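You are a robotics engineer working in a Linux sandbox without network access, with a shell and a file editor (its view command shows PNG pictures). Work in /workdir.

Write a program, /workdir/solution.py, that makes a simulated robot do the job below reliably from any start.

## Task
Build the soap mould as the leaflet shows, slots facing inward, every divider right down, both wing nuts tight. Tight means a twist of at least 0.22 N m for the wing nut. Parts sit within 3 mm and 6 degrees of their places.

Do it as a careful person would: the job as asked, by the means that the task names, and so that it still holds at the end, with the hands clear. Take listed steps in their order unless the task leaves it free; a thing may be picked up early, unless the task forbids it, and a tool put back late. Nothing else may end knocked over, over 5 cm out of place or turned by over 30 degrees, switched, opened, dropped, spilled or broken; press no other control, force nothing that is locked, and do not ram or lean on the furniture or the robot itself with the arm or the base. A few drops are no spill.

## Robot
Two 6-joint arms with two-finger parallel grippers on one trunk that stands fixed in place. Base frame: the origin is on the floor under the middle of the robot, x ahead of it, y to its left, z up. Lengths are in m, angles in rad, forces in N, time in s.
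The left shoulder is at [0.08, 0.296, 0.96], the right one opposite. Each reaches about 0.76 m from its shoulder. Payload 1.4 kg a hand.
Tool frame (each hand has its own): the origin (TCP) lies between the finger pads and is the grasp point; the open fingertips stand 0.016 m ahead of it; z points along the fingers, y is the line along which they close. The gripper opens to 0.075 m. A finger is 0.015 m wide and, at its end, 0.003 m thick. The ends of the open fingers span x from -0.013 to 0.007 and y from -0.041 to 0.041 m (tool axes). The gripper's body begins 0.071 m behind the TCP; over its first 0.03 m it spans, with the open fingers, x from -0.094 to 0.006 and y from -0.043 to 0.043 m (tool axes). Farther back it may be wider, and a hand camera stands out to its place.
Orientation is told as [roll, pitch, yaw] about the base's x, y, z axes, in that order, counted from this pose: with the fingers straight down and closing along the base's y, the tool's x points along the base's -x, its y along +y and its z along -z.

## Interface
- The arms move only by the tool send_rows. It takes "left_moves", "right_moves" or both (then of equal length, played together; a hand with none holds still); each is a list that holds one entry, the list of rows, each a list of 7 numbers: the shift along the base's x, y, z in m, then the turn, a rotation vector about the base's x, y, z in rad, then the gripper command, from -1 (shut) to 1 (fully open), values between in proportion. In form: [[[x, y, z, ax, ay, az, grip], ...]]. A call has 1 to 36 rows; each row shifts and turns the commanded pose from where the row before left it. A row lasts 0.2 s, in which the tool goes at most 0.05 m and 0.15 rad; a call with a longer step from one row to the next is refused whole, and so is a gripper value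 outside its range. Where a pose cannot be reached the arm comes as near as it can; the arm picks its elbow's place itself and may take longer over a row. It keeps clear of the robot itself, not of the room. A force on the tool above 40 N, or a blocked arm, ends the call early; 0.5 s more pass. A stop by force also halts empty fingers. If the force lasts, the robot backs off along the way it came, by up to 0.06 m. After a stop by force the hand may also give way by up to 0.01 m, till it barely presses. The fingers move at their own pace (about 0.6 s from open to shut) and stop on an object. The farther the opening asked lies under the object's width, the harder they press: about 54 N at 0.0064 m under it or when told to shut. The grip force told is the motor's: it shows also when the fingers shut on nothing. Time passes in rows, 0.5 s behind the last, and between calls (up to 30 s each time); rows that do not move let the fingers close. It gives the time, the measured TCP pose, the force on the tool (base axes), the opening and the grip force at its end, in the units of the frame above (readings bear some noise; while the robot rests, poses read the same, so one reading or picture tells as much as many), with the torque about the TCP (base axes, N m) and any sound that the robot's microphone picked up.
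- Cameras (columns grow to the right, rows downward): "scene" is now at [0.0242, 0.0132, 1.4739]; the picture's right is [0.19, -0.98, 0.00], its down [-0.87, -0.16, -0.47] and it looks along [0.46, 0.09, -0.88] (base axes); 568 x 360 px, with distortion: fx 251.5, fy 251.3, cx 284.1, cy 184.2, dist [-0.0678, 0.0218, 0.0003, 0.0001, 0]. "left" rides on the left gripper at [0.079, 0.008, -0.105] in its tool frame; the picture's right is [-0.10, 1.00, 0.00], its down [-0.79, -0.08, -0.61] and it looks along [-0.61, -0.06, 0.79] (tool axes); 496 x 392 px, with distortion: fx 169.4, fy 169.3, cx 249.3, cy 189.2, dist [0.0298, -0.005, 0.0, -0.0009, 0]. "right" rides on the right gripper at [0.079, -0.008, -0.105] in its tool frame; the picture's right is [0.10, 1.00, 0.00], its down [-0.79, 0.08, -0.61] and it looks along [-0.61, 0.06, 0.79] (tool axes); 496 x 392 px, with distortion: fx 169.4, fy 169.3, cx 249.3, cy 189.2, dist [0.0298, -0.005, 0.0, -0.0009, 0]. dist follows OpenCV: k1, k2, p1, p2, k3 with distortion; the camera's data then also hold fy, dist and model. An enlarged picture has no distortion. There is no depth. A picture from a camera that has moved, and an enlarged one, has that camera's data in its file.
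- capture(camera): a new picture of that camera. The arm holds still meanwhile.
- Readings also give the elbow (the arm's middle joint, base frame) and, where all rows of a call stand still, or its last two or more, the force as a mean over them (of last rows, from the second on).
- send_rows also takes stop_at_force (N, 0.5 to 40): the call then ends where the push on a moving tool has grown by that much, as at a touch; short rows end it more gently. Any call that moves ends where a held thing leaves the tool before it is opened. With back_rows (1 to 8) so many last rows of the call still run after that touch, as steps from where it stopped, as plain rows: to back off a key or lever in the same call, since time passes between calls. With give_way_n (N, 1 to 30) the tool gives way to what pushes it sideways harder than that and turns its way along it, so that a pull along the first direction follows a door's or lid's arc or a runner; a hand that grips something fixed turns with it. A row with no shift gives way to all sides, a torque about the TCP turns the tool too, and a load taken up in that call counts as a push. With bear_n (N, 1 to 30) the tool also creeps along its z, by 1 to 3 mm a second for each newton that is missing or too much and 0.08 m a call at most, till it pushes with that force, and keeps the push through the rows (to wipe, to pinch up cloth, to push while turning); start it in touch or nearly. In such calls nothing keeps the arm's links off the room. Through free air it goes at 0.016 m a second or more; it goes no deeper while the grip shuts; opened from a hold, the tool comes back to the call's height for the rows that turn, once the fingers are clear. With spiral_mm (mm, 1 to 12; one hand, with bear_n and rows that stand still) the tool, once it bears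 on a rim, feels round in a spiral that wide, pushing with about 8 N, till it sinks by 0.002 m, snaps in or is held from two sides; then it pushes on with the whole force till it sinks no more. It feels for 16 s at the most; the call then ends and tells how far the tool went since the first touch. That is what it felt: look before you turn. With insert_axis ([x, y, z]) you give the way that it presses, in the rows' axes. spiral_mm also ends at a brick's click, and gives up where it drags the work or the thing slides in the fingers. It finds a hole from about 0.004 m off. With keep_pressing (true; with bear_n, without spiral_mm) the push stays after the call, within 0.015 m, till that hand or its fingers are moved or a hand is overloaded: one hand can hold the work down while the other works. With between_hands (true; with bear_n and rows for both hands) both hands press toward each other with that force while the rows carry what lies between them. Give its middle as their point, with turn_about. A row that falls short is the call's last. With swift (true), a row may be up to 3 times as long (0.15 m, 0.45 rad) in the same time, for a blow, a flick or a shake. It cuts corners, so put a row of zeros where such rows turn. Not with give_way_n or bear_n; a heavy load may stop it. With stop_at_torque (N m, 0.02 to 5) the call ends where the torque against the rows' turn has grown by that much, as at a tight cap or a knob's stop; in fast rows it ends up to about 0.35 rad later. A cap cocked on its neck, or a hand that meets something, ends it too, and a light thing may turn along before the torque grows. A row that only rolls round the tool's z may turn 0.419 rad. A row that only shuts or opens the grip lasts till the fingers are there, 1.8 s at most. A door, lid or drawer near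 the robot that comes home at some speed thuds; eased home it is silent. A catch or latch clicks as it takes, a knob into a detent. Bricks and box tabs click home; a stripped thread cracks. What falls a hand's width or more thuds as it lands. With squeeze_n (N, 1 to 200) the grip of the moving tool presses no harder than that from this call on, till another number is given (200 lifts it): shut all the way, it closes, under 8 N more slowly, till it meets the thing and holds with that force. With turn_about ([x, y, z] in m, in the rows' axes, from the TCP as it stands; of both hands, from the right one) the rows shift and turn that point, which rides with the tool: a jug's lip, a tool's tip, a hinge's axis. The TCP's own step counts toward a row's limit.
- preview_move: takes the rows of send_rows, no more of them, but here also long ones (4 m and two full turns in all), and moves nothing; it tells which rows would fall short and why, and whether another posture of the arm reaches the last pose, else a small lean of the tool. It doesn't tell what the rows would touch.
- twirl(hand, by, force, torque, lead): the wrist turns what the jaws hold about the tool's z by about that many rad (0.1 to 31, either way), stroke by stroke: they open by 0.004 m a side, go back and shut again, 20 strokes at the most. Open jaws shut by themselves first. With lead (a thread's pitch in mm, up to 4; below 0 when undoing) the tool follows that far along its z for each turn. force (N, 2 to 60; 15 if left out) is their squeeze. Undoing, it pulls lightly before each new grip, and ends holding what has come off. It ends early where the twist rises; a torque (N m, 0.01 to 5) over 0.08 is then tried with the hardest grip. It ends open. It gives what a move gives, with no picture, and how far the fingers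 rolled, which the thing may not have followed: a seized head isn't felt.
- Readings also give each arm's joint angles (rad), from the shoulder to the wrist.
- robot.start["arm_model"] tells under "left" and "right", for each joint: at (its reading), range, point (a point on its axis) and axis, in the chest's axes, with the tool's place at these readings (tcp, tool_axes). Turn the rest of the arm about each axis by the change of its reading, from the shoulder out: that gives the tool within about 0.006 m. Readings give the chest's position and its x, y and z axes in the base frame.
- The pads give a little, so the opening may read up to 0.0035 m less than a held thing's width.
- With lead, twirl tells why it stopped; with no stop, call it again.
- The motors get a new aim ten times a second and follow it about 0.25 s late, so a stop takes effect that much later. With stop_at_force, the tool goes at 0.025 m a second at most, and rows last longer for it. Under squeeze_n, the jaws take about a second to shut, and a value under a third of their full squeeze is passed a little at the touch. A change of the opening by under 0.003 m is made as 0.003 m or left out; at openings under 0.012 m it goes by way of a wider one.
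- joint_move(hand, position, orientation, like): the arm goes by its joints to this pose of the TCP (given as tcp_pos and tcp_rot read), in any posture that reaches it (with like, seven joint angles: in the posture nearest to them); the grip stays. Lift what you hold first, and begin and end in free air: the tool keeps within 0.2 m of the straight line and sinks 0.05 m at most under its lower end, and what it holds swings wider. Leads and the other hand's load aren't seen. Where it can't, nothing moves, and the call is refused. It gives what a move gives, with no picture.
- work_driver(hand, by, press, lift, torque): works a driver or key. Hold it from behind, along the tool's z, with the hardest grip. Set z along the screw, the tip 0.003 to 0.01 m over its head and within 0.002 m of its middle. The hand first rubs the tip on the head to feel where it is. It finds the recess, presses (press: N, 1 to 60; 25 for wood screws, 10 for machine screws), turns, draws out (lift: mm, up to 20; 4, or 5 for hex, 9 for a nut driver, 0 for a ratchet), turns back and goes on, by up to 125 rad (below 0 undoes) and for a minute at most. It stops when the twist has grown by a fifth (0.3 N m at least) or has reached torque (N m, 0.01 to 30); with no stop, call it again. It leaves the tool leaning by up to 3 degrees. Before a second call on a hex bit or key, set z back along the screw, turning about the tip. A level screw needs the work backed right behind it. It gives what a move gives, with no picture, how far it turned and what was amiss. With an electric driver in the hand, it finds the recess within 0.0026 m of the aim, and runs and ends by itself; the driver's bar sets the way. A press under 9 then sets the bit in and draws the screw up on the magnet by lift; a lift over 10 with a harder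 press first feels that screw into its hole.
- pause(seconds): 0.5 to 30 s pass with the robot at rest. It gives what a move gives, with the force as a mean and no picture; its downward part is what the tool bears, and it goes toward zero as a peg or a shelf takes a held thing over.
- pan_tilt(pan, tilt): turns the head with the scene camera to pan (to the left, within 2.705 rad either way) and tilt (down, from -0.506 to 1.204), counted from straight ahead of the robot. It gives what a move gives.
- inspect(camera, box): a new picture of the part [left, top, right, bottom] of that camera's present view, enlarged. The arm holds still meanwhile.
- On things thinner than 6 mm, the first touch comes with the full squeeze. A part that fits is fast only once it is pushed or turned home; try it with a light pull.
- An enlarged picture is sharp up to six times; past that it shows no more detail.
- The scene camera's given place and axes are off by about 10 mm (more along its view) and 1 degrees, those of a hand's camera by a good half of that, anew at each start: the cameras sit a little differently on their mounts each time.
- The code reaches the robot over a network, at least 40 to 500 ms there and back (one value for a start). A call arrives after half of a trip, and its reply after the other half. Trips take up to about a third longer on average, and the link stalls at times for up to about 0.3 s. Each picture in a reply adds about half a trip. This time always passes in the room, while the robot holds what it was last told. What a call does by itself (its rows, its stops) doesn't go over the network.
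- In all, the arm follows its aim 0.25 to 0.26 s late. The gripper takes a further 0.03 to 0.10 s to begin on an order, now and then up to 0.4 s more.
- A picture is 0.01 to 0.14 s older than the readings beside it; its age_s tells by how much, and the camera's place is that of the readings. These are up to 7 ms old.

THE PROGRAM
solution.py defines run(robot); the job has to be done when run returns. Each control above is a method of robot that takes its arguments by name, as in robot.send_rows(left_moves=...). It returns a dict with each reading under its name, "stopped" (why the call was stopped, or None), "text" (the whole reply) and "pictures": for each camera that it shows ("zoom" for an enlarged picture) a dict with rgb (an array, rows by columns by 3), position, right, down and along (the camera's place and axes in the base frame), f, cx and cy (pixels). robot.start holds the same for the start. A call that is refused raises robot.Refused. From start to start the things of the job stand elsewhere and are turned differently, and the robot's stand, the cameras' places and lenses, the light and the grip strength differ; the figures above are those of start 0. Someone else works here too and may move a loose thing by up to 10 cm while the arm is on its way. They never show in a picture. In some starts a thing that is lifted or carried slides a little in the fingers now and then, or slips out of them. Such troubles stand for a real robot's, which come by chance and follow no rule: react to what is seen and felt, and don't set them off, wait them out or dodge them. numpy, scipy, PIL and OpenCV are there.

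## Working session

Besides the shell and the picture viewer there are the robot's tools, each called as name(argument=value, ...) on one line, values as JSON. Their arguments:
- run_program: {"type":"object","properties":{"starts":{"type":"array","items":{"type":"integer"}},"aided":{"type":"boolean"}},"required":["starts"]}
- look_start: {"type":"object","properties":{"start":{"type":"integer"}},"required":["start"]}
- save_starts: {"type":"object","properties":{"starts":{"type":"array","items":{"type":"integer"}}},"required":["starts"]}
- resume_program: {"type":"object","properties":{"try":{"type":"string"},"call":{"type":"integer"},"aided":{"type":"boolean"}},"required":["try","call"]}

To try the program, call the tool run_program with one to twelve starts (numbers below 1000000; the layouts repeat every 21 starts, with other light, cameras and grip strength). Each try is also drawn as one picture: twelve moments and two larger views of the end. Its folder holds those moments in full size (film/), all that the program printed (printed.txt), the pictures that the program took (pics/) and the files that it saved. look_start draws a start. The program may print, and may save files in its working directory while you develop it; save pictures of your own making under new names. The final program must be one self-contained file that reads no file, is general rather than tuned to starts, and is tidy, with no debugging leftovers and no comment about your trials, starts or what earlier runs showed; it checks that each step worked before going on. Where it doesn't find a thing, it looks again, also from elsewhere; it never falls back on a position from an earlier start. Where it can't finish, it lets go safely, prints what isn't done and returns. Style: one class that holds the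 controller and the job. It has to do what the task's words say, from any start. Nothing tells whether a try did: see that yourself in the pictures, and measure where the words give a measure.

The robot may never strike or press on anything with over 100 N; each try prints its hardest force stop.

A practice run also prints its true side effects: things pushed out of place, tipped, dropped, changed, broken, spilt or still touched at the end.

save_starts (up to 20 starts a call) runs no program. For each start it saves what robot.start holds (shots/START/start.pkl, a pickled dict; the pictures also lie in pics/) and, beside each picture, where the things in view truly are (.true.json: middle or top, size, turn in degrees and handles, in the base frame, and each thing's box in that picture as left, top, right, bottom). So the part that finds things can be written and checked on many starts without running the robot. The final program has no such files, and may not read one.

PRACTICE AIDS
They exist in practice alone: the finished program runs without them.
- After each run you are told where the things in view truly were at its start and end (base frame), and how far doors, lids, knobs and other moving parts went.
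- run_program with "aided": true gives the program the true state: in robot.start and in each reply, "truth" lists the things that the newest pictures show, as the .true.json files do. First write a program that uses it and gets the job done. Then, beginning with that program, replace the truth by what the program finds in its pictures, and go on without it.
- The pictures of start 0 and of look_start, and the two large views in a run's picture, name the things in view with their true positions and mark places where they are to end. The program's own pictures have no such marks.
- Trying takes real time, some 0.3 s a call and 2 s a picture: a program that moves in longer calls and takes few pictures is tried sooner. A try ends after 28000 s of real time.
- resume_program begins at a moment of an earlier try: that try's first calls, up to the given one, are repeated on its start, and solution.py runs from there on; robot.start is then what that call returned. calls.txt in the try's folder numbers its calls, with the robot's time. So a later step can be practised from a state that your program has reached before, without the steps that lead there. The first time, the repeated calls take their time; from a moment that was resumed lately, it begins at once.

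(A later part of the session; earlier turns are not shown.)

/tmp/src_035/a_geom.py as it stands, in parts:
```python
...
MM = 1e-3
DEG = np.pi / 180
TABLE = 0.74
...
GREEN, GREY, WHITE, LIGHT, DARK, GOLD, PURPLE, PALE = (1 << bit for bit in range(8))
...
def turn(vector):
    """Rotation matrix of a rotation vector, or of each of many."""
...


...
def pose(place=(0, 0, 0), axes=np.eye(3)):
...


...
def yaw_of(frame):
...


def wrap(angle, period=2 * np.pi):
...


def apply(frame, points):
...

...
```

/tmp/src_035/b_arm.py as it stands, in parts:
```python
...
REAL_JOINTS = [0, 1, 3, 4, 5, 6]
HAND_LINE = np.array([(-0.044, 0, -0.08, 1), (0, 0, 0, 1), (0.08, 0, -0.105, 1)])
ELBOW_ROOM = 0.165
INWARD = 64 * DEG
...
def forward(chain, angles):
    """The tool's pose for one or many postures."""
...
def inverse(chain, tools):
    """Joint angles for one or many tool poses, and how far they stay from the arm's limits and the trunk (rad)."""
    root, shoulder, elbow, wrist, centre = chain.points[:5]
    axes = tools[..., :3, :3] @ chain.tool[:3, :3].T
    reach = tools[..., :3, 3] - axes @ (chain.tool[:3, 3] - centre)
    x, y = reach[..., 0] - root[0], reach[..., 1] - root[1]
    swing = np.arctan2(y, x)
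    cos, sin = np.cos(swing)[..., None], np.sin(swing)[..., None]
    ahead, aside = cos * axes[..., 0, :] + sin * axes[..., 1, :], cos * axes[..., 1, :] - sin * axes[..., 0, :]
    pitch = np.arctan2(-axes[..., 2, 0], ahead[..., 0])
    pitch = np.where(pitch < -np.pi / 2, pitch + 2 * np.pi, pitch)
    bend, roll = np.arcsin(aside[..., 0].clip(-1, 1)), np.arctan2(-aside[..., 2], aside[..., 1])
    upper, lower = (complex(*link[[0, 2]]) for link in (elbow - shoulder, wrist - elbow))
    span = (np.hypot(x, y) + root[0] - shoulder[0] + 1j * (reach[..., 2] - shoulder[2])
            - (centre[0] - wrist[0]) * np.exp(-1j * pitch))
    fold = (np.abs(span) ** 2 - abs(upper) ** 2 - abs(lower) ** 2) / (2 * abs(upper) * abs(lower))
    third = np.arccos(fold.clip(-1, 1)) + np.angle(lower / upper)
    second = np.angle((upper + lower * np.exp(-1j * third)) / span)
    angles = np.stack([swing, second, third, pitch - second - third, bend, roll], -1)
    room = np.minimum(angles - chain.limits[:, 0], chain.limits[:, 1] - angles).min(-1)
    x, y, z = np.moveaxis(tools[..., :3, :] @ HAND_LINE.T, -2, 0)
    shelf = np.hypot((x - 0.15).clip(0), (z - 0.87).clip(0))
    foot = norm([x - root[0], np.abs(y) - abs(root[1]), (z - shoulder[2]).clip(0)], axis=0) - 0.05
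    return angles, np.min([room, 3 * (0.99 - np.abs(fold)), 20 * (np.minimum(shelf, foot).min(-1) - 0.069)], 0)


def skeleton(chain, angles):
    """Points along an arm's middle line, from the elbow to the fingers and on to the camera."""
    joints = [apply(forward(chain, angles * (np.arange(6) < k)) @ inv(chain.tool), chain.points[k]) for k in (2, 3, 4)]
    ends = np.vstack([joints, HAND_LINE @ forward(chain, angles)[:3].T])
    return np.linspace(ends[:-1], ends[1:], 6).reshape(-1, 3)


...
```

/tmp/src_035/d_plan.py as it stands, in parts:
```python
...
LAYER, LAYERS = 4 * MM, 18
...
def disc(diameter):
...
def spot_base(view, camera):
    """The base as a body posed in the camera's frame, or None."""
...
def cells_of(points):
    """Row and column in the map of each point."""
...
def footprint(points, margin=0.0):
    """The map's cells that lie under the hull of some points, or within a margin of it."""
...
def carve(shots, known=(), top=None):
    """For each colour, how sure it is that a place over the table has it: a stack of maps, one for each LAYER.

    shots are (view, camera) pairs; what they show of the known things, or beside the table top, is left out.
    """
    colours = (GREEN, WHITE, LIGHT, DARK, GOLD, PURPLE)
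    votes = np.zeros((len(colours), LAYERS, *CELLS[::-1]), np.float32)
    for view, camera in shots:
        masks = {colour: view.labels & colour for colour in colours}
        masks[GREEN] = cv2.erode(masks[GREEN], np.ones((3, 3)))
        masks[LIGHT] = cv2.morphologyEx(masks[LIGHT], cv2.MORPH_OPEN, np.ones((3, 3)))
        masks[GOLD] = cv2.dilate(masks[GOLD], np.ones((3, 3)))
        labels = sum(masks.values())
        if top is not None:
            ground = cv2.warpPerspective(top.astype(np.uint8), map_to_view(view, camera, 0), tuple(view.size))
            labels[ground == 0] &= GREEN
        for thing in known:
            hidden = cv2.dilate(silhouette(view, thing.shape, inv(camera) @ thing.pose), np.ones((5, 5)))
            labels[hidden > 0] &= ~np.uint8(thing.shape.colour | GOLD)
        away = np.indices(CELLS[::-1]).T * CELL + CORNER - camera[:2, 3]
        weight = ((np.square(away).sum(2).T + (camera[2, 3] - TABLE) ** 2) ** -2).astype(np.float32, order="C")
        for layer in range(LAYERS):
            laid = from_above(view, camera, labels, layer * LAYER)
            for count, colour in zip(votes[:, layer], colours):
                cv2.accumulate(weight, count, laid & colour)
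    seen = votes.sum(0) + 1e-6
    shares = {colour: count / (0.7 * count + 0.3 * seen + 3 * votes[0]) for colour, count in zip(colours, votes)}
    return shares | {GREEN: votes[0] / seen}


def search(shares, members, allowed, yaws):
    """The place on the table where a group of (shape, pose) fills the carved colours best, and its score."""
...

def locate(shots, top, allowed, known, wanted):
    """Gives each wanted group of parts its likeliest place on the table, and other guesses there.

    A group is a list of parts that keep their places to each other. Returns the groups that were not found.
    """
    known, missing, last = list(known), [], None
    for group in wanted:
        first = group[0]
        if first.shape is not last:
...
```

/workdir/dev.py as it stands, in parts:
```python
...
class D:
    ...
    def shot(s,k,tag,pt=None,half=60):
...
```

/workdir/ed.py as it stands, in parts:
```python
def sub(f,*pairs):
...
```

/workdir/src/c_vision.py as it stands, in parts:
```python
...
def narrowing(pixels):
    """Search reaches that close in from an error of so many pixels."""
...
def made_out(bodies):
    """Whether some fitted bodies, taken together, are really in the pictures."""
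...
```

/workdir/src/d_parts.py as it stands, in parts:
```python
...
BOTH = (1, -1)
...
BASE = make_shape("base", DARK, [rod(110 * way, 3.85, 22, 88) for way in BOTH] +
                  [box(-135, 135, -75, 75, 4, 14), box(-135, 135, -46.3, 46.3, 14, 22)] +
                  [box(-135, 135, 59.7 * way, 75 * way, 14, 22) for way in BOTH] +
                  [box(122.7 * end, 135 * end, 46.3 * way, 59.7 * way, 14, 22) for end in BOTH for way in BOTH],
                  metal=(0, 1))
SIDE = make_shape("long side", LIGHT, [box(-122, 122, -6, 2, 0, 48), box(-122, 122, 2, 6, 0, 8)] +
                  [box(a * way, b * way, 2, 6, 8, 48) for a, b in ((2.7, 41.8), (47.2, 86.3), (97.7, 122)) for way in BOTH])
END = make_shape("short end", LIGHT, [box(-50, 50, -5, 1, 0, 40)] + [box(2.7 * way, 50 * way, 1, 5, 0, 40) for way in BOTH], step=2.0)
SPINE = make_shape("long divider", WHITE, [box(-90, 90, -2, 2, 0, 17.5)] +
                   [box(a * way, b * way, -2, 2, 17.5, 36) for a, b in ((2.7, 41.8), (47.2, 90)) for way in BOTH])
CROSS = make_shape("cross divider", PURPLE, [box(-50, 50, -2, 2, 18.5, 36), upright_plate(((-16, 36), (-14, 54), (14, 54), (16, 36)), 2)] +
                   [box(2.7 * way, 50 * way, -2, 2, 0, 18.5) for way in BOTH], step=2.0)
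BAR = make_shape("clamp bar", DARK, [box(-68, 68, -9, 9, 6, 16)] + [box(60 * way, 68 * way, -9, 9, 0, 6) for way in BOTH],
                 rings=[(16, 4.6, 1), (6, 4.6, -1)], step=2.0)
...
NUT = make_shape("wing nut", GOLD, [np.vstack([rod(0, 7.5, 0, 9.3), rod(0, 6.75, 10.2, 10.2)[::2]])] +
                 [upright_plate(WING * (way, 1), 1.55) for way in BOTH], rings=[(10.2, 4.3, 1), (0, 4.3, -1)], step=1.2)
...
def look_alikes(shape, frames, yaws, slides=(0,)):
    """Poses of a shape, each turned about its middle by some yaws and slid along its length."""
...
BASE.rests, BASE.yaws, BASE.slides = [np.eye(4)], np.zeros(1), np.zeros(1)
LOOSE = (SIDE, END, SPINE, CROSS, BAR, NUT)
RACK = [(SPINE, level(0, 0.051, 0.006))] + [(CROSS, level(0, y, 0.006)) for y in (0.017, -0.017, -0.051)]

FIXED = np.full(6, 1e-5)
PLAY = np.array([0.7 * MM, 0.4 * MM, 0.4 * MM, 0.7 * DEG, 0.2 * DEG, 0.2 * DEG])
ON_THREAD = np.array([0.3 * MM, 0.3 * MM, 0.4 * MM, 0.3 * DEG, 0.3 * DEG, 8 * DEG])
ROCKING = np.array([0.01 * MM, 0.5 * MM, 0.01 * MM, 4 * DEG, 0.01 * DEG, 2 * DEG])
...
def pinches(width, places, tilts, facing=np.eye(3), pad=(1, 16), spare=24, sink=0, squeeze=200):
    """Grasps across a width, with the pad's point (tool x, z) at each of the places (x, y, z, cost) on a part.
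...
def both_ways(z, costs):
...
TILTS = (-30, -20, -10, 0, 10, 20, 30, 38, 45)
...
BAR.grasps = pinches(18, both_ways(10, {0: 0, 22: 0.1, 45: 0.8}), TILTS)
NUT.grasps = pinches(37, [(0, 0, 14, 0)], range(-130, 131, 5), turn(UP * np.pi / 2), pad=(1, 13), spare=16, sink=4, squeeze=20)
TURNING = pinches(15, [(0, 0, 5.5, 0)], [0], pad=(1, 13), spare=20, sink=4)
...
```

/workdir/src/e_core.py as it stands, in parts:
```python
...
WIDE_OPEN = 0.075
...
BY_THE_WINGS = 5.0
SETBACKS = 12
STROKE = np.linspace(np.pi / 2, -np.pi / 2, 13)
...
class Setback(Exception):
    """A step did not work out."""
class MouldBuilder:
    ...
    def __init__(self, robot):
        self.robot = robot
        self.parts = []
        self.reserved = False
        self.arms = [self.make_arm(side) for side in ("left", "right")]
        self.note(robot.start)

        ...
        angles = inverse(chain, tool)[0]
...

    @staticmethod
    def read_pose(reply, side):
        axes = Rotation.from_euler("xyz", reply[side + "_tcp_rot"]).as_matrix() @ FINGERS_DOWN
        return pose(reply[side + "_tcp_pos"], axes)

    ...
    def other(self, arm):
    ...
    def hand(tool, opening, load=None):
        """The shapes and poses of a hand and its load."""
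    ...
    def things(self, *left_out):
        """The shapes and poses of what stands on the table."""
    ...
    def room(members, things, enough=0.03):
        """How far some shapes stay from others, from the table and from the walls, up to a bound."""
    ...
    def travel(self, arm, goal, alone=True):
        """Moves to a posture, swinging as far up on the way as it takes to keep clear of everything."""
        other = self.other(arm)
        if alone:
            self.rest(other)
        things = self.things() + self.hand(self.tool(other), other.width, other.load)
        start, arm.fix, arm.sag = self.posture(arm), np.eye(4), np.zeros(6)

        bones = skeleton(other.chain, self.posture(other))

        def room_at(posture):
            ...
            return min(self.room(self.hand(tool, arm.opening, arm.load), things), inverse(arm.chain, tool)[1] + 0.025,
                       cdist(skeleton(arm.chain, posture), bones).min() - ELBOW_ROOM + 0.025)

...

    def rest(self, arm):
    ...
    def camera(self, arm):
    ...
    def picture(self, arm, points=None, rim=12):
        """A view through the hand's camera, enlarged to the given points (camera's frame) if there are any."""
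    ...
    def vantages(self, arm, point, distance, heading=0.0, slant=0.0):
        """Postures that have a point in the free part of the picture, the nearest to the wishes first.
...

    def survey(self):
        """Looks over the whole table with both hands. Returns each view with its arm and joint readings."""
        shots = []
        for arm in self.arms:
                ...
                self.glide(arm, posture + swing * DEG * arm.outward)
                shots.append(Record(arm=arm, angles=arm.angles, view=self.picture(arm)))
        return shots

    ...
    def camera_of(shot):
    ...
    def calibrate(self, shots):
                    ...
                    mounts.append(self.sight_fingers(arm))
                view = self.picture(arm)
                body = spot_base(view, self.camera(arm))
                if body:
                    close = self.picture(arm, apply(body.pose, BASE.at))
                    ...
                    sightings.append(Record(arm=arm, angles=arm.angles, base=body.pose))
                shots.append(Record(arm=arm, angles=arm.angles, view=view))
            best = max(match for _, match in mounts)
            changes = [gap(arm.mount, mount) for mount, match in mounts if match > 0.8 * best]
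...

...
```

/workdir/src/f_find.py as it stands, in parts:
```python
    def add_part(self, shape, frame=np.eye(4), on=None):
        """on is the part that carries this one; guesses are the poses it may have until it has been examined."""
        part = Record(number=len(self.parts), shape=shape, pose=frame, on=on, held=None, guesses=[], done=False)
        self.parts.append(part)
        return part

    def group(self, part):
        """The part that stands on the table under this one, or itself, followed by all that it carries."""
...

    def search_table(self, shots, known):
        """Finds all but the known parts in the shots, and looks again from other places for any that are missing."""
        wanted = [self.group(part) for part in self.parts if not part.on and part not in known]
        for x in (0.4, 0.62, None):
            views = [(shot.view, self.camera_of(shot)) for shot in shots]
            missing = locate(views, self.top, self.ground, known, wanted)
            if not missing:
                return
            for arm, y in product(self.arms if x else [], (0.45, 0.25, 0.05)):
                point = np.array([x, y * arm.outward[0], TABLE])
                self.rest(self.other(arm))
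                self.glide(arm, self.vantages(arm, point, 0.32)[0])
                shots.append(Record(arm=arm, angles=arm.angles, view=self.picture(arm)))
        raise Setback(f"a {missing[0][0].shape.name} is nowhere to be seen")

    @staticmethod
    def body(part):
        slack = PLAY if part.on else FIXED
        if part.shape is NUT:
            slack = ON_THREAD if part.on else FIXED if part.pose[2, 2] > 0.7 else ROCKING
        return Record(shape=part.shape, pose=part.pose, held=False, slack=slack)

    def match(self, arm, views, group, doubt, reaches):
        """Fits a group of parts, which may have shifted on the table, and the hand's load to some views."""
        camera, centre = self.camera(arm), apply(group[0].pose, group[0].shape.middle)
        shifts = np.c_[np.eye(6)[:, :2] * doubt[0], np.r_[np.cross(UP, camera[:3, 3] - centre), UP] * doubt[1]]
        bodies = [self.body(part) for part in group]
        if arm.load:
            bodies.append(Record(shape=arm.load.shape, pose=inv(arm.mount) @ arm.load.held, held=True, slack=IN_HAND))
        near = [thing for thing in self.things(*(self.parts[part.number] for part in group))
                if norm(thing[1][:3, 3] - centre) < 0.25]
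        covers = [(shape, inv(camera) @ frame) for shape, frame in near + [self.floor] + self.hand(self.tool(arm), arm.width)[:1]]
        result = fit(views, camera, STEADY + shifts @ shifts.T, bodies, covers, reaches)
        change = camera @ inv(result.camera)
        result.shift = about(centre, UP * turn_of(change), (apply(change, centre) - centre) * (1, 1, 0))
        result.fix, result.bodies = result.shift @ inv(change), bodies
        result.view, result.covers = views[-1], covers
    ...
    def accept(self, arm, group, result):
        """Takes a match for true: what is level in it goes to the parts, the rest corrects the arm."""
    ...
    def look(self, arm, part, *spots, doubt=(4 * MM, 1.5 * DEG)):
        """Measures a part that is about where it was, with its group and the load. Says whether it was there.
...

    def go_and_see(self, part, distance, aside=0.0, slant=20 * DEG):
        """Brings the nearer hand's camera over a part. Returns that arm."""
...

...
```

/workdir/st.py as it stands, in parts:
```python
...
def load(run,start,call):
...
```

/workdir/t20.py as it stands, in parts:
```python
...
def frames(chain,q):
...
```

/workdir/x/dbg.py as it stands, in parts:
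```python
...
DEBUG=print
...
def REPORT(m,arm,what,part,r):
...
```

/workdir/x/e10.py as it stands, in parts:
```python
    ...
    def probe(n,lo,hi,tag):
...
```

```bash
cd /workdir && export OMP_NUM_THREADS=1; cat > t_p.py <<'EOF'
from st import *
Lc,Rc,out=pickle.load(open('runs/043_start18/probe.pkl','rb'))
print(set(o[3][:80] for o in out))
def segs(c,q): return skeleton(c,q).reshape(6,-1,3)
D=[]
for qa,q,r,t in out:
    a=segs(Lc,qa); b=segs(Rc,q[-1])
    D.append([cdist(a[:,:k].reshape(-1,3),b[:,:k].reshape(-1,3)).min() for k in (1,2,3,4,5)])
print(np.min(D,0),np.median(D,0))
EOF
python3 t_p.py; grep -rh "other arm" runs/0*/printed.txt | cut -c1-170 | head -8
```

```text
{'every row is in reach'}
[0.15 0.15 0.07 0.02 0.01] [0.27 0.23 0.13 0.05 0.03]
PREVIEW ['right_moves'] {'stopped': None, 'right hand would fall short': 'row 13, 14, 15, 16, 17, 18 (row 13: the arm would meet the other arm; short by 0.012 m and 0.035
REPLY ['right hand out of reach, approached as far as the arm can: row 13 (row 13: the arm would meet the other arm; short by 0.012 m and 0.035 rad)', "right joints allow
PREVIEW ['left_moves'] {'stopped': None, 'left hand would fall short': 'row 3 (row 3: the arm would meet the other arm; short by 0.006 m and 0.052 rad; no clear posture r
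REPLY ['left hand out of reach, approached as far as the arm can: row 3 (row 3: the arm would meet the other arm; short by 0.005 m and 0.052 rad)', "left joints allow a t
PREVIEW ['left_moves'] {'stopped': None, 'left hand would fall short': 'row 1 (row 1: the arm would meet the other arm; short by 0.004 m and 0.035 rad; no clear posture r
REPLY ['left hand out of reach, approached as far as the arm can: row 1 (row 1: the arm would meet the other arm; short by 0.004 m and 0.035 rad)', "left joints allow a t
REPLY ['left hand out of reach, approached as far as the arm can: row 3 (row 3: the arm would meet the other arm; short by 0.003 m and 0.017 rad)', "left joints allow a t
PREVIEW ['left_moves'] {'stopped': None, 'left hand would fall short': 'row 1 (row 1: the arm would meet the other arm; short by 0.005 m and 0.035 rad; no clear posture r
```

```bash
cd /workdir && export OMP_NUM_THREADS=1
n=$(grep -n "would not go in" runs/039_start10/printed.txt | head -1 | cut -d: -f1); head -n $n runs/039_start10/printed.txt | tail -62 | grep -E "^plan|from|  at|watch|look|load" | sed 's/shift \[0. 0. 0.\] fix \[0. 0. 0.\]//' | cut -c1-170; grep -B6 -A3 "LAG call 284" runs/039_start13/printed.txt | cut -c1-200; sed -n 12,21p runs/040_start19/printed.txt | cut -c1-120
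```

```text
plan short end [16.6  16.82] left slop (50, 25) tip [-30.61   0.    37.02] tilt [45, 45] to [ 474.66 -152.91  762.  ] 4
#53 look l END z3.3 0.98/188 shift [-0.5 -3.1 -0.3] fix [-2.1  0.2  0.3]
#54 load l END z3.9 0.69/48  held [ 1.3  0.7 -0.3 -0.2 -0.8 -0.8]
#55 load l END z3.9 0.43/47  held [ 0.7 -0.2 -0.1 -1.1 -0.   0.5]
#56 look l BASE z1.3 0.95/244 0.95/159 1.00/268 0.87/130 0.77/54 shift [ 1.6 -1.3  0.2] fix [-2.  -0.2 -0.1] held [-0.2 -0.1 -0.  -0.   0.   0. ]
  watch [154 162 130 136 136 118  95 111  95  98  53  73  68  78  59] [ 0.42 -0.44  0.95]
#58 look l BASE z6.0 0.97/116 0.98/110 1.00/144 0.00/0 0.13/35 shift [-0.2  1.3  0.1] fix [ 0.3 -0.1  0.1] held [ 0.3 -0.2  0.1  0.3  0.   0.1]
  from [-0.5  2.7 38.8  0.7 -0.1  0.3]
  at [ 3.5  0.2 38.6  0.4 -1.2  0.3] [ 2.  -3.7  3.2]
#60 look l BASE z6.0 0.97/121 0.98/109 1.00/142 0.00/0 0.26/47 shift [ 0.2 -1.7 -0.1] fix [-0.2  0.1  0.1] held [ 0.9  0.1  0.  -0.2  0.  -0.6]
  from [-0.9  2.4 38.2  0.5  0.   0.1]
  at [ 2.8  1.  36.4  0.5 -2.8  0.1] [ 0.1 -0.6  3.2]
#62 look l BASE z6.1 1.00/123 0.98/116 0.97/137 0.00/0 0.43/45 shift [0.6 1.6 0.1] fix [ 1.1 -0.2 -0. ] held [ 0.9 -0.3  0.1  0.6  0.  -0.4]
  from [-2.3  5.4 39.7  0.7  0.5  0.2]
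  at [ 5.9 -1.  39.1 -0.2 -2.1  0.6] [ 1.  -0.5  2.6]
#64 look l BASE z6.0 0.97/123 0.97/119 1.00/141 0.00/0 0.46/58 shift [-0.5  0.9  0.2] fix [-0.6  0.1  0.1] held [ 0.9 -0.1  0.1 -0.1  0.  -0.1]
  from [-1.6  3.  40.3  0.7  0.3 -0.1]
  at [ 4.9 -1.1 39.6 -0.3 -1.6  0.4] [ 1.4 -2.2  3. ]
#66 look l BASE z6.1 0.92/123 0.99/118 0.95/142 0.00/0 0.46/60 shift [-0.2 -0.6 -0.1] fix [ 0.4 -0.  -0.1] held [-0.6 -0.2  0.1 -0.2 -0.  -0.1]
  from [-2.3  2.3 41.4  0.2  0.1 -0.1]
  at [ 5.4 -2.  39.5 -0.6 -1.4  0.1] [ 1.  -2.3  2.7]
#68 look l BASE z6.0 0.92/122 0.96/116 0.97/141 0.00/0 0.37/46 shift [-0.   0.5 -0.1] fix [-0.2  0.   0. ] held [ 0.4 -0.1  0.1  0.1  0.  -0.1]
  from [ 0.1  1.8 39.8  0.3 -0.1  0.1]
  at [ 2.9 -1.1 38.7  0.2 -2.7  0.4] [ 2.2 -4.2  2.4]
#70 look l BASE z6.1 1.00/127 1.00/117 1.00/141 0.00/0 0.39/61 shift [-0.6  0.8  0.1] fix [ 0.2 -0.   0.1] held [ 2.6 -0.3  0.2 -0.3  0.1  0.2]
  from [-2.   3.7 40.   0.4  0.3  0. ]
  at [ 2.3 -0.4 38.7  0.1 -2.5  0.2] [ 0.5 -0.2  1.5]
#72 look l BASE z6.0 0.97/145 0.96/119 1.00/145 0.00/0 0.41/64 shift [2.4 0.3 0.1] fix [ 0.2  0.  -0.1] held [ 2.5 -0.2  0.1 -0.6  0.1  0.5]
  from [-5.9  5.7 38.5  0.1  0.4 -0.1]
  at [-0.3  4.4 36.1  0.1 -5.4  0.1] [-0.6  1.7  1.7]
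#74 look l BASE z6.0 0.94/146 0.75/107 1.00/151 0.00/0 0.69/85 shift [-3.7 -2.9 -0.4] fix [-0.9  0.2  0.4] held [ 1.4  0.   0.1 -0.5  0.   0.5]
  from [-7.8 16.5 32.7  0.4  0.   0.2]
  at [-6.6 16.3 20.8  1.2 -0.6  0.1] [ 2.1 -0.1 -0.6]
  at [-4.5  9.5 11.1  1.3 -1.9 -0.1] [-3.2  1.9  6.4]
  scores [89. 89. 64. 64. 32. 32. 27. 27.]
#63 choose l END z3.0 1.00/185 shift [-0.1 -0.   0.2] fix [ 0.2 -0.1  0.2]
plan short end [11.67 15.27] left slop (0, 35) tip [29.06 -0.   38.22] tilt [38, 38] to [427.33 170.52 762.  ] 177
  scores [100. 100. 100.  99.  98.  22.   9.]
#64 choose l END z2.1 0.99/197 shift [ 5.2 21.8 -1. ] fix [-2.3 -0.2  0.4]
#65 look l END z4.0 1.00/202 shift [-0.4  2.6  0.2] fix [ 0.3 -0.   0.2]
  LAG call 284 left [0. 0. 0.] q [ 17.  69. -33.  10.  19. -66.] stopped in row 5 (left hand): the force on the tool passed its limit at 40 N (the readings are from after the stop); the commanded pose
  approach miss [-2.  -1.4  0.3  0.  -0.2 -0.2] [-2.3 -0.3  0.9]
  width 0.009 0.01
#66 load l END z4.0 1.00/99 shift [0. 0. 0.] fix [0. 0. 0.] held [ 1.   0.3  0.7 -0.2 -1.4  0.4]
located wing nut [0.51 0.36 0.44] [ 328.89 -206.18  747.57] 148
== saved stock call 68 t 100.9
  scores [-45. -48. -48. -49. -50. -51. -52. -52.]
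#1 choose r NUT z4.3 0.00/0 shift [-0.  0.  0.] fix [ 0.  0. -0.]
  scores [-46. -46. -47. -48. -50. -51. -51. -52.]
#2 choose r NUT z4.2 0.00/0 shift [ 0. -0.  0.] fix [ 0. -0. -0.]
  scores [-46. -46. -47. -49. -50. -50. -51. -52.]
#3 choose r NUT z4.2 0.00/0 shift [ 0. -0.  0.] fix [ 0. -0.  0.]
Setback: the wing nut is not where it seemed to be.
  in build > work > bring_base > set_aside > fetch > examine call 74 t 126.7
```

```bash
cd /workdir && cp -r src src_040 && cat ed.py && cat > e1.py <<'EOF'
from ed import *
# ---- arms
sub('src/b_arm.py',
"HAND_LINE = np.array([(-0.044, 0, -0.08, 1), (0, 0, 0, 1), (0.08, 0, -0.105, 1)])\n",
"HAND_LINE = np.array([(-0.044, 0, -0.06, 1), (0, 0, 0, 1), (0.08, 0, -0.105, 1)])\nTRUNK_ROOM = np.array([0.082, 0.025, 0.06])\n",
"    shelf = np.hypot((x - 0.15).clip(0), (z - 0.87).clip(0))\n",
"    shelf = norm(np.clip([x - 0.15, np.abs(y) - 0.43, z - 0.87], 0, None), axis=0)\n",
"20 * (np.minimum(shelf, foot).min(-1) - 0.069)]","20 * (np.minimum(shelf, foot) - TRUNK_ROOM).min(-1)]",
'''    """Points along an arm's middle line, from the elbow to the fingers and on to the camera."""''',
'''    """Points along an arm's middle line: 12 from the elbow to the wrist, then on to the fingers and the camera."""''',
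"    return np.linspace(ends[:-1], ends[1:], 6).reshape(-1, 3)\n",
'''    return np.linspace(ends[:-1], ends[1:], 6, axis=1).reshape(-1, 3)


def elbow_room(one, two):
    """By how much two skeletons are farther apart than the robot wants them; only their hands may meet."""
    distances = cdist(one, two)
    return min(distances[:12].min(), distances[:, :12].min()) - ELBOW_ROOM
''')
# ---- parts
sub('src/d_parts.py',
'''NUT.grasps = pinches(37,''','''for kind, width, height, face, offset in ((SIDE, 48, 24, 5, 55), (END, 40, 20, 4, 36), (SPINE, 36, 18, 1, 65),
                                          (CROSS, 36, 18, 1, 38), (BAR, 10, 11, 0, 42)):
    for way in BOTH:  # by its edges, where it has fallen over
        kind.grasps += pinches(width, [(end * offset, way * face, height, 0) for end in BOTH], TILTS,
                               turn([way * np.pi / 2, 0, 0]), spare=22, sink=4 * bool(face))
BAR.grasps += pinches(18, both_ways(14, {42: 0}), (-30, 38, 45), turn([np.pi, 0, 0]))
NUT.grasps = pinches(37,''')
# ---- locating
sub('src/d_plan.py',
'''    shots are (view, camera) pairs; what they show of the known things, or beside the table top, is left out.
    """
    colours = (GREEN, WHITE, LIGHT, DARK, GOLD, PURPLE)
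''','''    shots are (view, camera) pairs. What they show of the known things is left out; beside the table top they only
    tell where the floor (counted as GREY) can be seen.
    """
    colours = (GREEN, GREY, WHITE, LIGHT, DARK, GOLD, PURPLE)
''',
'''        masks[GREEN] = cv2.erode(''','''        masks[GREY] *= 0
        masks[GREEN] = cv2.erode(''',
"            labels[ground == 0] &= GREEN\n","            labels = np.where(ground, labels, labels & GREEN | (labels & DARK > 0) * np.uint8(GREY))\n",
'''    seen = votes.sum(0) + 1e-6
    shares = {colour: count / (0.7 * count + 0.3 * seen + 3 * votes[0]) for colour, count in zip(colours, votes)}
''','''    seen = votes.sum(0) - votes[1] + 1e-6
    shares = {colour: count / (0.7 * count + 0.3 * seen + 3 * (votes[0] + votes[1] * (colour != DARK)))
              for colour, count in zip(colours, votes)}
''')
s=open('src/d_plan.py').read(); s=s[:s.index('def locate(')]+'''def locate(shares, group, free):
    """Moves a group of parts, which keep their places to each other, to its likeliest place among the free cells.

    Its first part is given guesses at how it lies there. Says whether there is such a place.
    """
    first, last = group[0], group[-1].shape
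    layouts = [[rest @ inv(first.pose) @ part.pose for part in group] for rest in first.shape.rests]
    steps = 10 if len(group) > 1 and first.pose[2, 3] else 45  # a group that was seen before keeps its heading
    yaws = yaw_of(first.pose) + np.arange(-steps, steps) * 4 * DEG

    def guess(frames, cells):
        """Tries the places where the last member's middle may be."""
        middle = apply(frames[-1], last.middle)
        members = [(part.shape, pose(middle * (-1, -1, 0)) @ frame) for part, frame in zip(group, frames)]
        layer = 3 if last is BASE else min(round(middle[2] / LAYER), LAYERS - 1)
        score, place = search(shares, members, cells & (shares[last.colour][layer] > 0.35), yaws)
        return score + 0.1 * (frames is layouts[0]), place @ members[0][1]

    score, place = max((guess(frames, free) for frames in layouts), key=lambda entry: entry[0])
    if score < 0.18:
        return False
    near = free & footprint(apply(place, first.shape.middle)[None], 0.04)
    others = [guess(frames, near) for frames in layouts] if len(group) == 1 else [(score, place)]
    change = place @ inv(first.pose)
    for part in group:
        part.pose = change @ part.pose
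    first.guesses = [frame for value, frame in others if value > 0.12]
    DEBUG('located', first.shape.name, np.array([v for v, _ in others]), place[:3, 3] * 1e3, round(yaw_of(place) / DEG))
    return True
'''
open('src/d_plan.py','w').write(s)
# ---- core
sub('src/e_core.py',
"SETBACKS = 12","SETBACKS = 20\nCLEAR_LEAD = 10",
"        self.reserved = False\n","        self.reserved = False\n        self.failed = []\n",
"        if alone:\n            self.rest(other)\n","        if alone and not other.load:\n            self.rest(other)\n",
"np.eye(4), np.zeros(6)\n\n        bones =","np.eye(4), np.zeros(6)\n        bones =",
"cdist(skeleton(arm.chain, posture), bones).min() - ELBOW_ROOM + 0.025)","elbow_room(skeleton(arm.chain, posture), bones) + 0.025)",
'''        """on is the part that carries this one; guesses are the poses it may have until it has been examined."""
        part = Record(number=len(self.parts), shape=shape, pose=frame, on=on, held=None, guesses=[], done=False)
''','''        """on is the part that carries this one; guesses are the poses it may have until it has been examined.

        Its haunt is the carrier and the place there that it last came out of or was about to go into.
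        """
        part = Record(number=len(self.parts), shape=shape, pose=frame, on=on, held=None, guesses=[], haunt=None, done=False)
''')
s=open('src/e_core.py').read(); s=s[:s.index('    def search_table(')]+'''    def search_table(self, shots, known):
        """Finds all but the known parts, each from the shots and then from close by."""
        for part in self.parts:
            if part not in known and not part.on:
                if not (self.in_haunt(part) or self.track_down(part, shots, known) or part is self.block):
                    raise Setback(f"a {part.shape.name} is nowhere to be seen")
                known = known + self.group(part)

    def in_haunt(self, part):
        """Whether a part that was lost has dropped into its haunt."""
        if part.haunt:
            (part.on, place), part.haunt, before = part.haunt, None, part.pose
            part.pose, part.guesses = part.on.pose @ place, []
            if not any(self.look(self.go_and_see(part, aside), part) for aside in (0, 50 * DEG)):
                part.on, part.pose = None, before
        return part.on

    def track_down(self, part, shots, known):
        """Searches the table for a part, with more shots from other places each time that it is not found."""
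        taken = np.any([footprint(apply(thing.pose, thing.shape.corners)) for thing in known], 0)
        free, misses = self.ground & ~cv2.dilate(taken.astype(np.uint8), disc(16 * MM)).astype(bool), 0
        for x in (None, None, 0.4, 0.62, 0.5):
            if x == 0.4:
                shots[:] = self.survey()
            for arm, y in product(self.arms if x else [], (0.45, 0.25, 0.05)):
                self.travel(arm, self.vantages(arm, np.array([x, y * arm.outward[0], TABLE]), 0.32)[0])
                shots.append(self.shoot(arm))
            shares = carve([(shot.view, self.camera_of(shot)) for shot in shots], known, self.top)
            if locate(shares, self.group(part), free & (misses < 2)):
                middle = apply(part.pose, part.shape.middle)
                if self.examine(part) and not taken[cells_of(apply(part.pose, part.shape.middle))]:
                    return True
                misses = misses + footprint(middle[None], 0.03)
                shots += [self.shoot(arm) for arm in self.arms if not arm.resting]
        return False
'''
open('src/e_core.py','w').write(s)
sub('src/e_core.py',
'''    def survey(self):
        """Looks over the whole table with both hands. Returns each view with its arm and joint readings."""
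''','''    def shoot(self, arm):
        """A wide view with its arm and that arm's joint readings."""
        return Record(arm=arm, angles=arm.angles, view=self.picture(arm))

    def survey(self):
        """Takes shots of the whole table with both hands."""
''',
"                shots.append(Record(arm=arm, angles=arm.angles, view=self.picture(arm)))\n        return shots","                shots.append(self.shoot(arm))\n        return shots",
'''                view = self.picture(arm)
                body = spot_base(view, self.camera(arm))
''','''                shots.append(self.shoot(arm))
                body = spot_base(shots[-1].view, self.camera(arm))
''',
"                shots.append(Record(arm=arm, angles=arm.angles, view=view))\n","")
# ---- finding
s=open('src/f_find.py').read(); s=s[:s.index('    def go_and_see(')]+'''    def nearer_arm(self, part):
        """The arm that is nearer to a part, and the level way from its shoulder to the part's middle."""
        ways = [(apply(part.pose, part.shape.middle) - arm.chain.points[0]) * (1, 1, 0) for arm in self.arms]
        return min(zip(self.arms, ways), key=lambda entry: norm(entry[1]))

    def go_and_see(self, part, aside):
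        """Brings the nearer hand's camera over a part, facing it if it is a plate. Returns that arm."""
        arm, way = self.nearer_arm(part)
        arm.fix, arm.opening = np.eye(4), WIDE_OPEN
        if part.shape in PLATES:
            aside += wrap(yaw_of(part.pose) + np.pi / 2 - np.arctan2(way[1], way[0]), np.pi).clip(-1, 1)
        point = apply(part.pose, part.shape.middle)
        for posture in self.vantages(arm, point, 0.2 + 0.3 * part.shape.high[0], aside, 25 * DEG):
            tool = forward(arm.chain, posture)
            if tool[2, 3] > TABLE + 0.09 and self.room(self.hand(tool, WIDE_OPEN), self.things()) >= 0.03:
                self.travel(arm, posture)
                return arm
        raise Setback(f"there is no place to look at the {part.shape.name} from")

    def choose(self, arm, part, guesses, margin):
        """Takes a picture, and accepts the guess at a part's pose that fits it best when moved by up to a margin.

        Returns the scores and poses of all, the best first, or none if the part is not there.
        """
        group = self.group(part)
        layout = [inv(part.pose) @ member.pose for member in group]
        points = np.vstack([apply(inv(self.camera(arm)) @ guess @ place, member.shape.at)
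                            for guess in guesses for member, place in zip(group, layout)])
        spread = margin / np.median(norm(points, axis=1))
        view, results = self.picture(arm, points, 6 + spread * arm.lens.f), []
        for guess in guesses:
            trial = [Record(**vars(member) | dict(pose=guess @ place)) for member, place in zip(group, layout)]
            results.append(self.match(arm, [view], trial, (margin / 2, 8 * margin), narrowing(spread * view.f)))
        results.sort(key=lambda result: -result.tally[4])
        DEBUG('  scores', np.array([result.tally[4] for result in results[:8]]).round())
        REPORT(self, arm, 'choose', part, results[0])
        if not made_out(results[0].bodies):
            return []
        self.accept(arm, group, results[0])
        return [(result.tally[4], result.shift @ result.bodies[0].pose) for result in results]

    def examine(self, part):
        """Settles from close by how a part lies, out of its guesses and their look-alikes. Says whether it is there.

        A slotted wall is looked at until it is clear which way its slots face.
        """
        shape, verdicts = part.shape, []
        for aside in (0, 45 * DEG, -45 * DEG):
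            arm = self.go_and_see(part, aside)
            ranking = self.choose(arm, part, look_alikes(shape, part.guesses or [part.pose], shape.yaws), 0.02)
            best = [frame for _, frame in ranking[:2]]
            if best and (ranking := self.choose(arm, part, look_alikes(shape, best, shape.yaws[:2], shape.slides), 0.007)):
                rivals = [score for score, frame in ranking if shape in (SIDE, END) and frame[:3, 1] @ part.pose[:3, 1] < 0.5
                          or shape is SIDE and frame[:3, 2] @ part.pose[:3, 2] < 0.5]
                verdicts.append((ranking[0][0] - max(rivals, default=-np.inf), part.pose))
                DEBUG('  lead', verdicts[-1][0])
                if verdicts[-1][0] > CLEAR_LEAD:
                    break
        if verdicts:
            part.pose, part.guesses = max(verdicts, key=lambda verdict: verdict[0])[1], []
        return bool(verdicts)

    def make_sure(self, part):
        """Examines a part, or what carries it, if that is only guessed at."""
        root = self.group(part)[0]
        if root.guesses and not self.examine(root):
            raise Setback(f"the {root.shape.name} is not where it seemed to be")
'''
open('src/f_find.py','w').write(s)
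sub('src/d_parts.py',"LOOSE = (SIDE, END, SPINE, CROSS, BAR, NUT)\n","PLATES = (SIDE, END, SPINE, CROSS)\nLOOSE = (*PLATES, BAR, NUT)\n",
"ON_THREAD =","IN_RACK = PLAY * (4, 1, 1, 3, 1, 1)\nON_THREAD =")
sub('src/f_find.py','''    @staticmethod
    def body(part):
        slack = PLAY if part.on else FIXED
''','''    def body(self, part):
        slack = IN_RACK if part.on is self.block else PLAY if part.on else FIXED
''')
EOF
python3 e1.py
```

```text
def sub(f,*pairs):
    p='/workdir/src/'+f if '/' not in f else '/workdir/'+f
    s=open(p).read()
    for a,b in zip(pairs[::2],pairs[1::2]):
        if s.count(a)!=1: print('!!',f,s.count(a),'matches:',a[:70])
        s=s.replace(a,b)
    open(p,'w').write(s)
def between(f,a,b,new):
    p='/workdir/src/'+f if '/' not in f else '/workdir/'+f; s=open(p).read(); i=s.index(a); j=s.index(b,i+1) if b else len(s)
    open(p,'w').write(s[:i]+new+s[j:])
!! src/e_core.py 0 matches:         """on is the part that carries this one; guesses are the posesTraceback (most recent call last):
  File "/workdir/e1.py", line 94, in <module>
    s=open('src/e_core.py').read(); s=s[:s.index('    def search_table(')]+'''    def search_table(self, shots, known):
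                                         ~~~~~~~^^^^^^^^^^^^^^^^^^^^^^^^^
ValueError: substring not found
```

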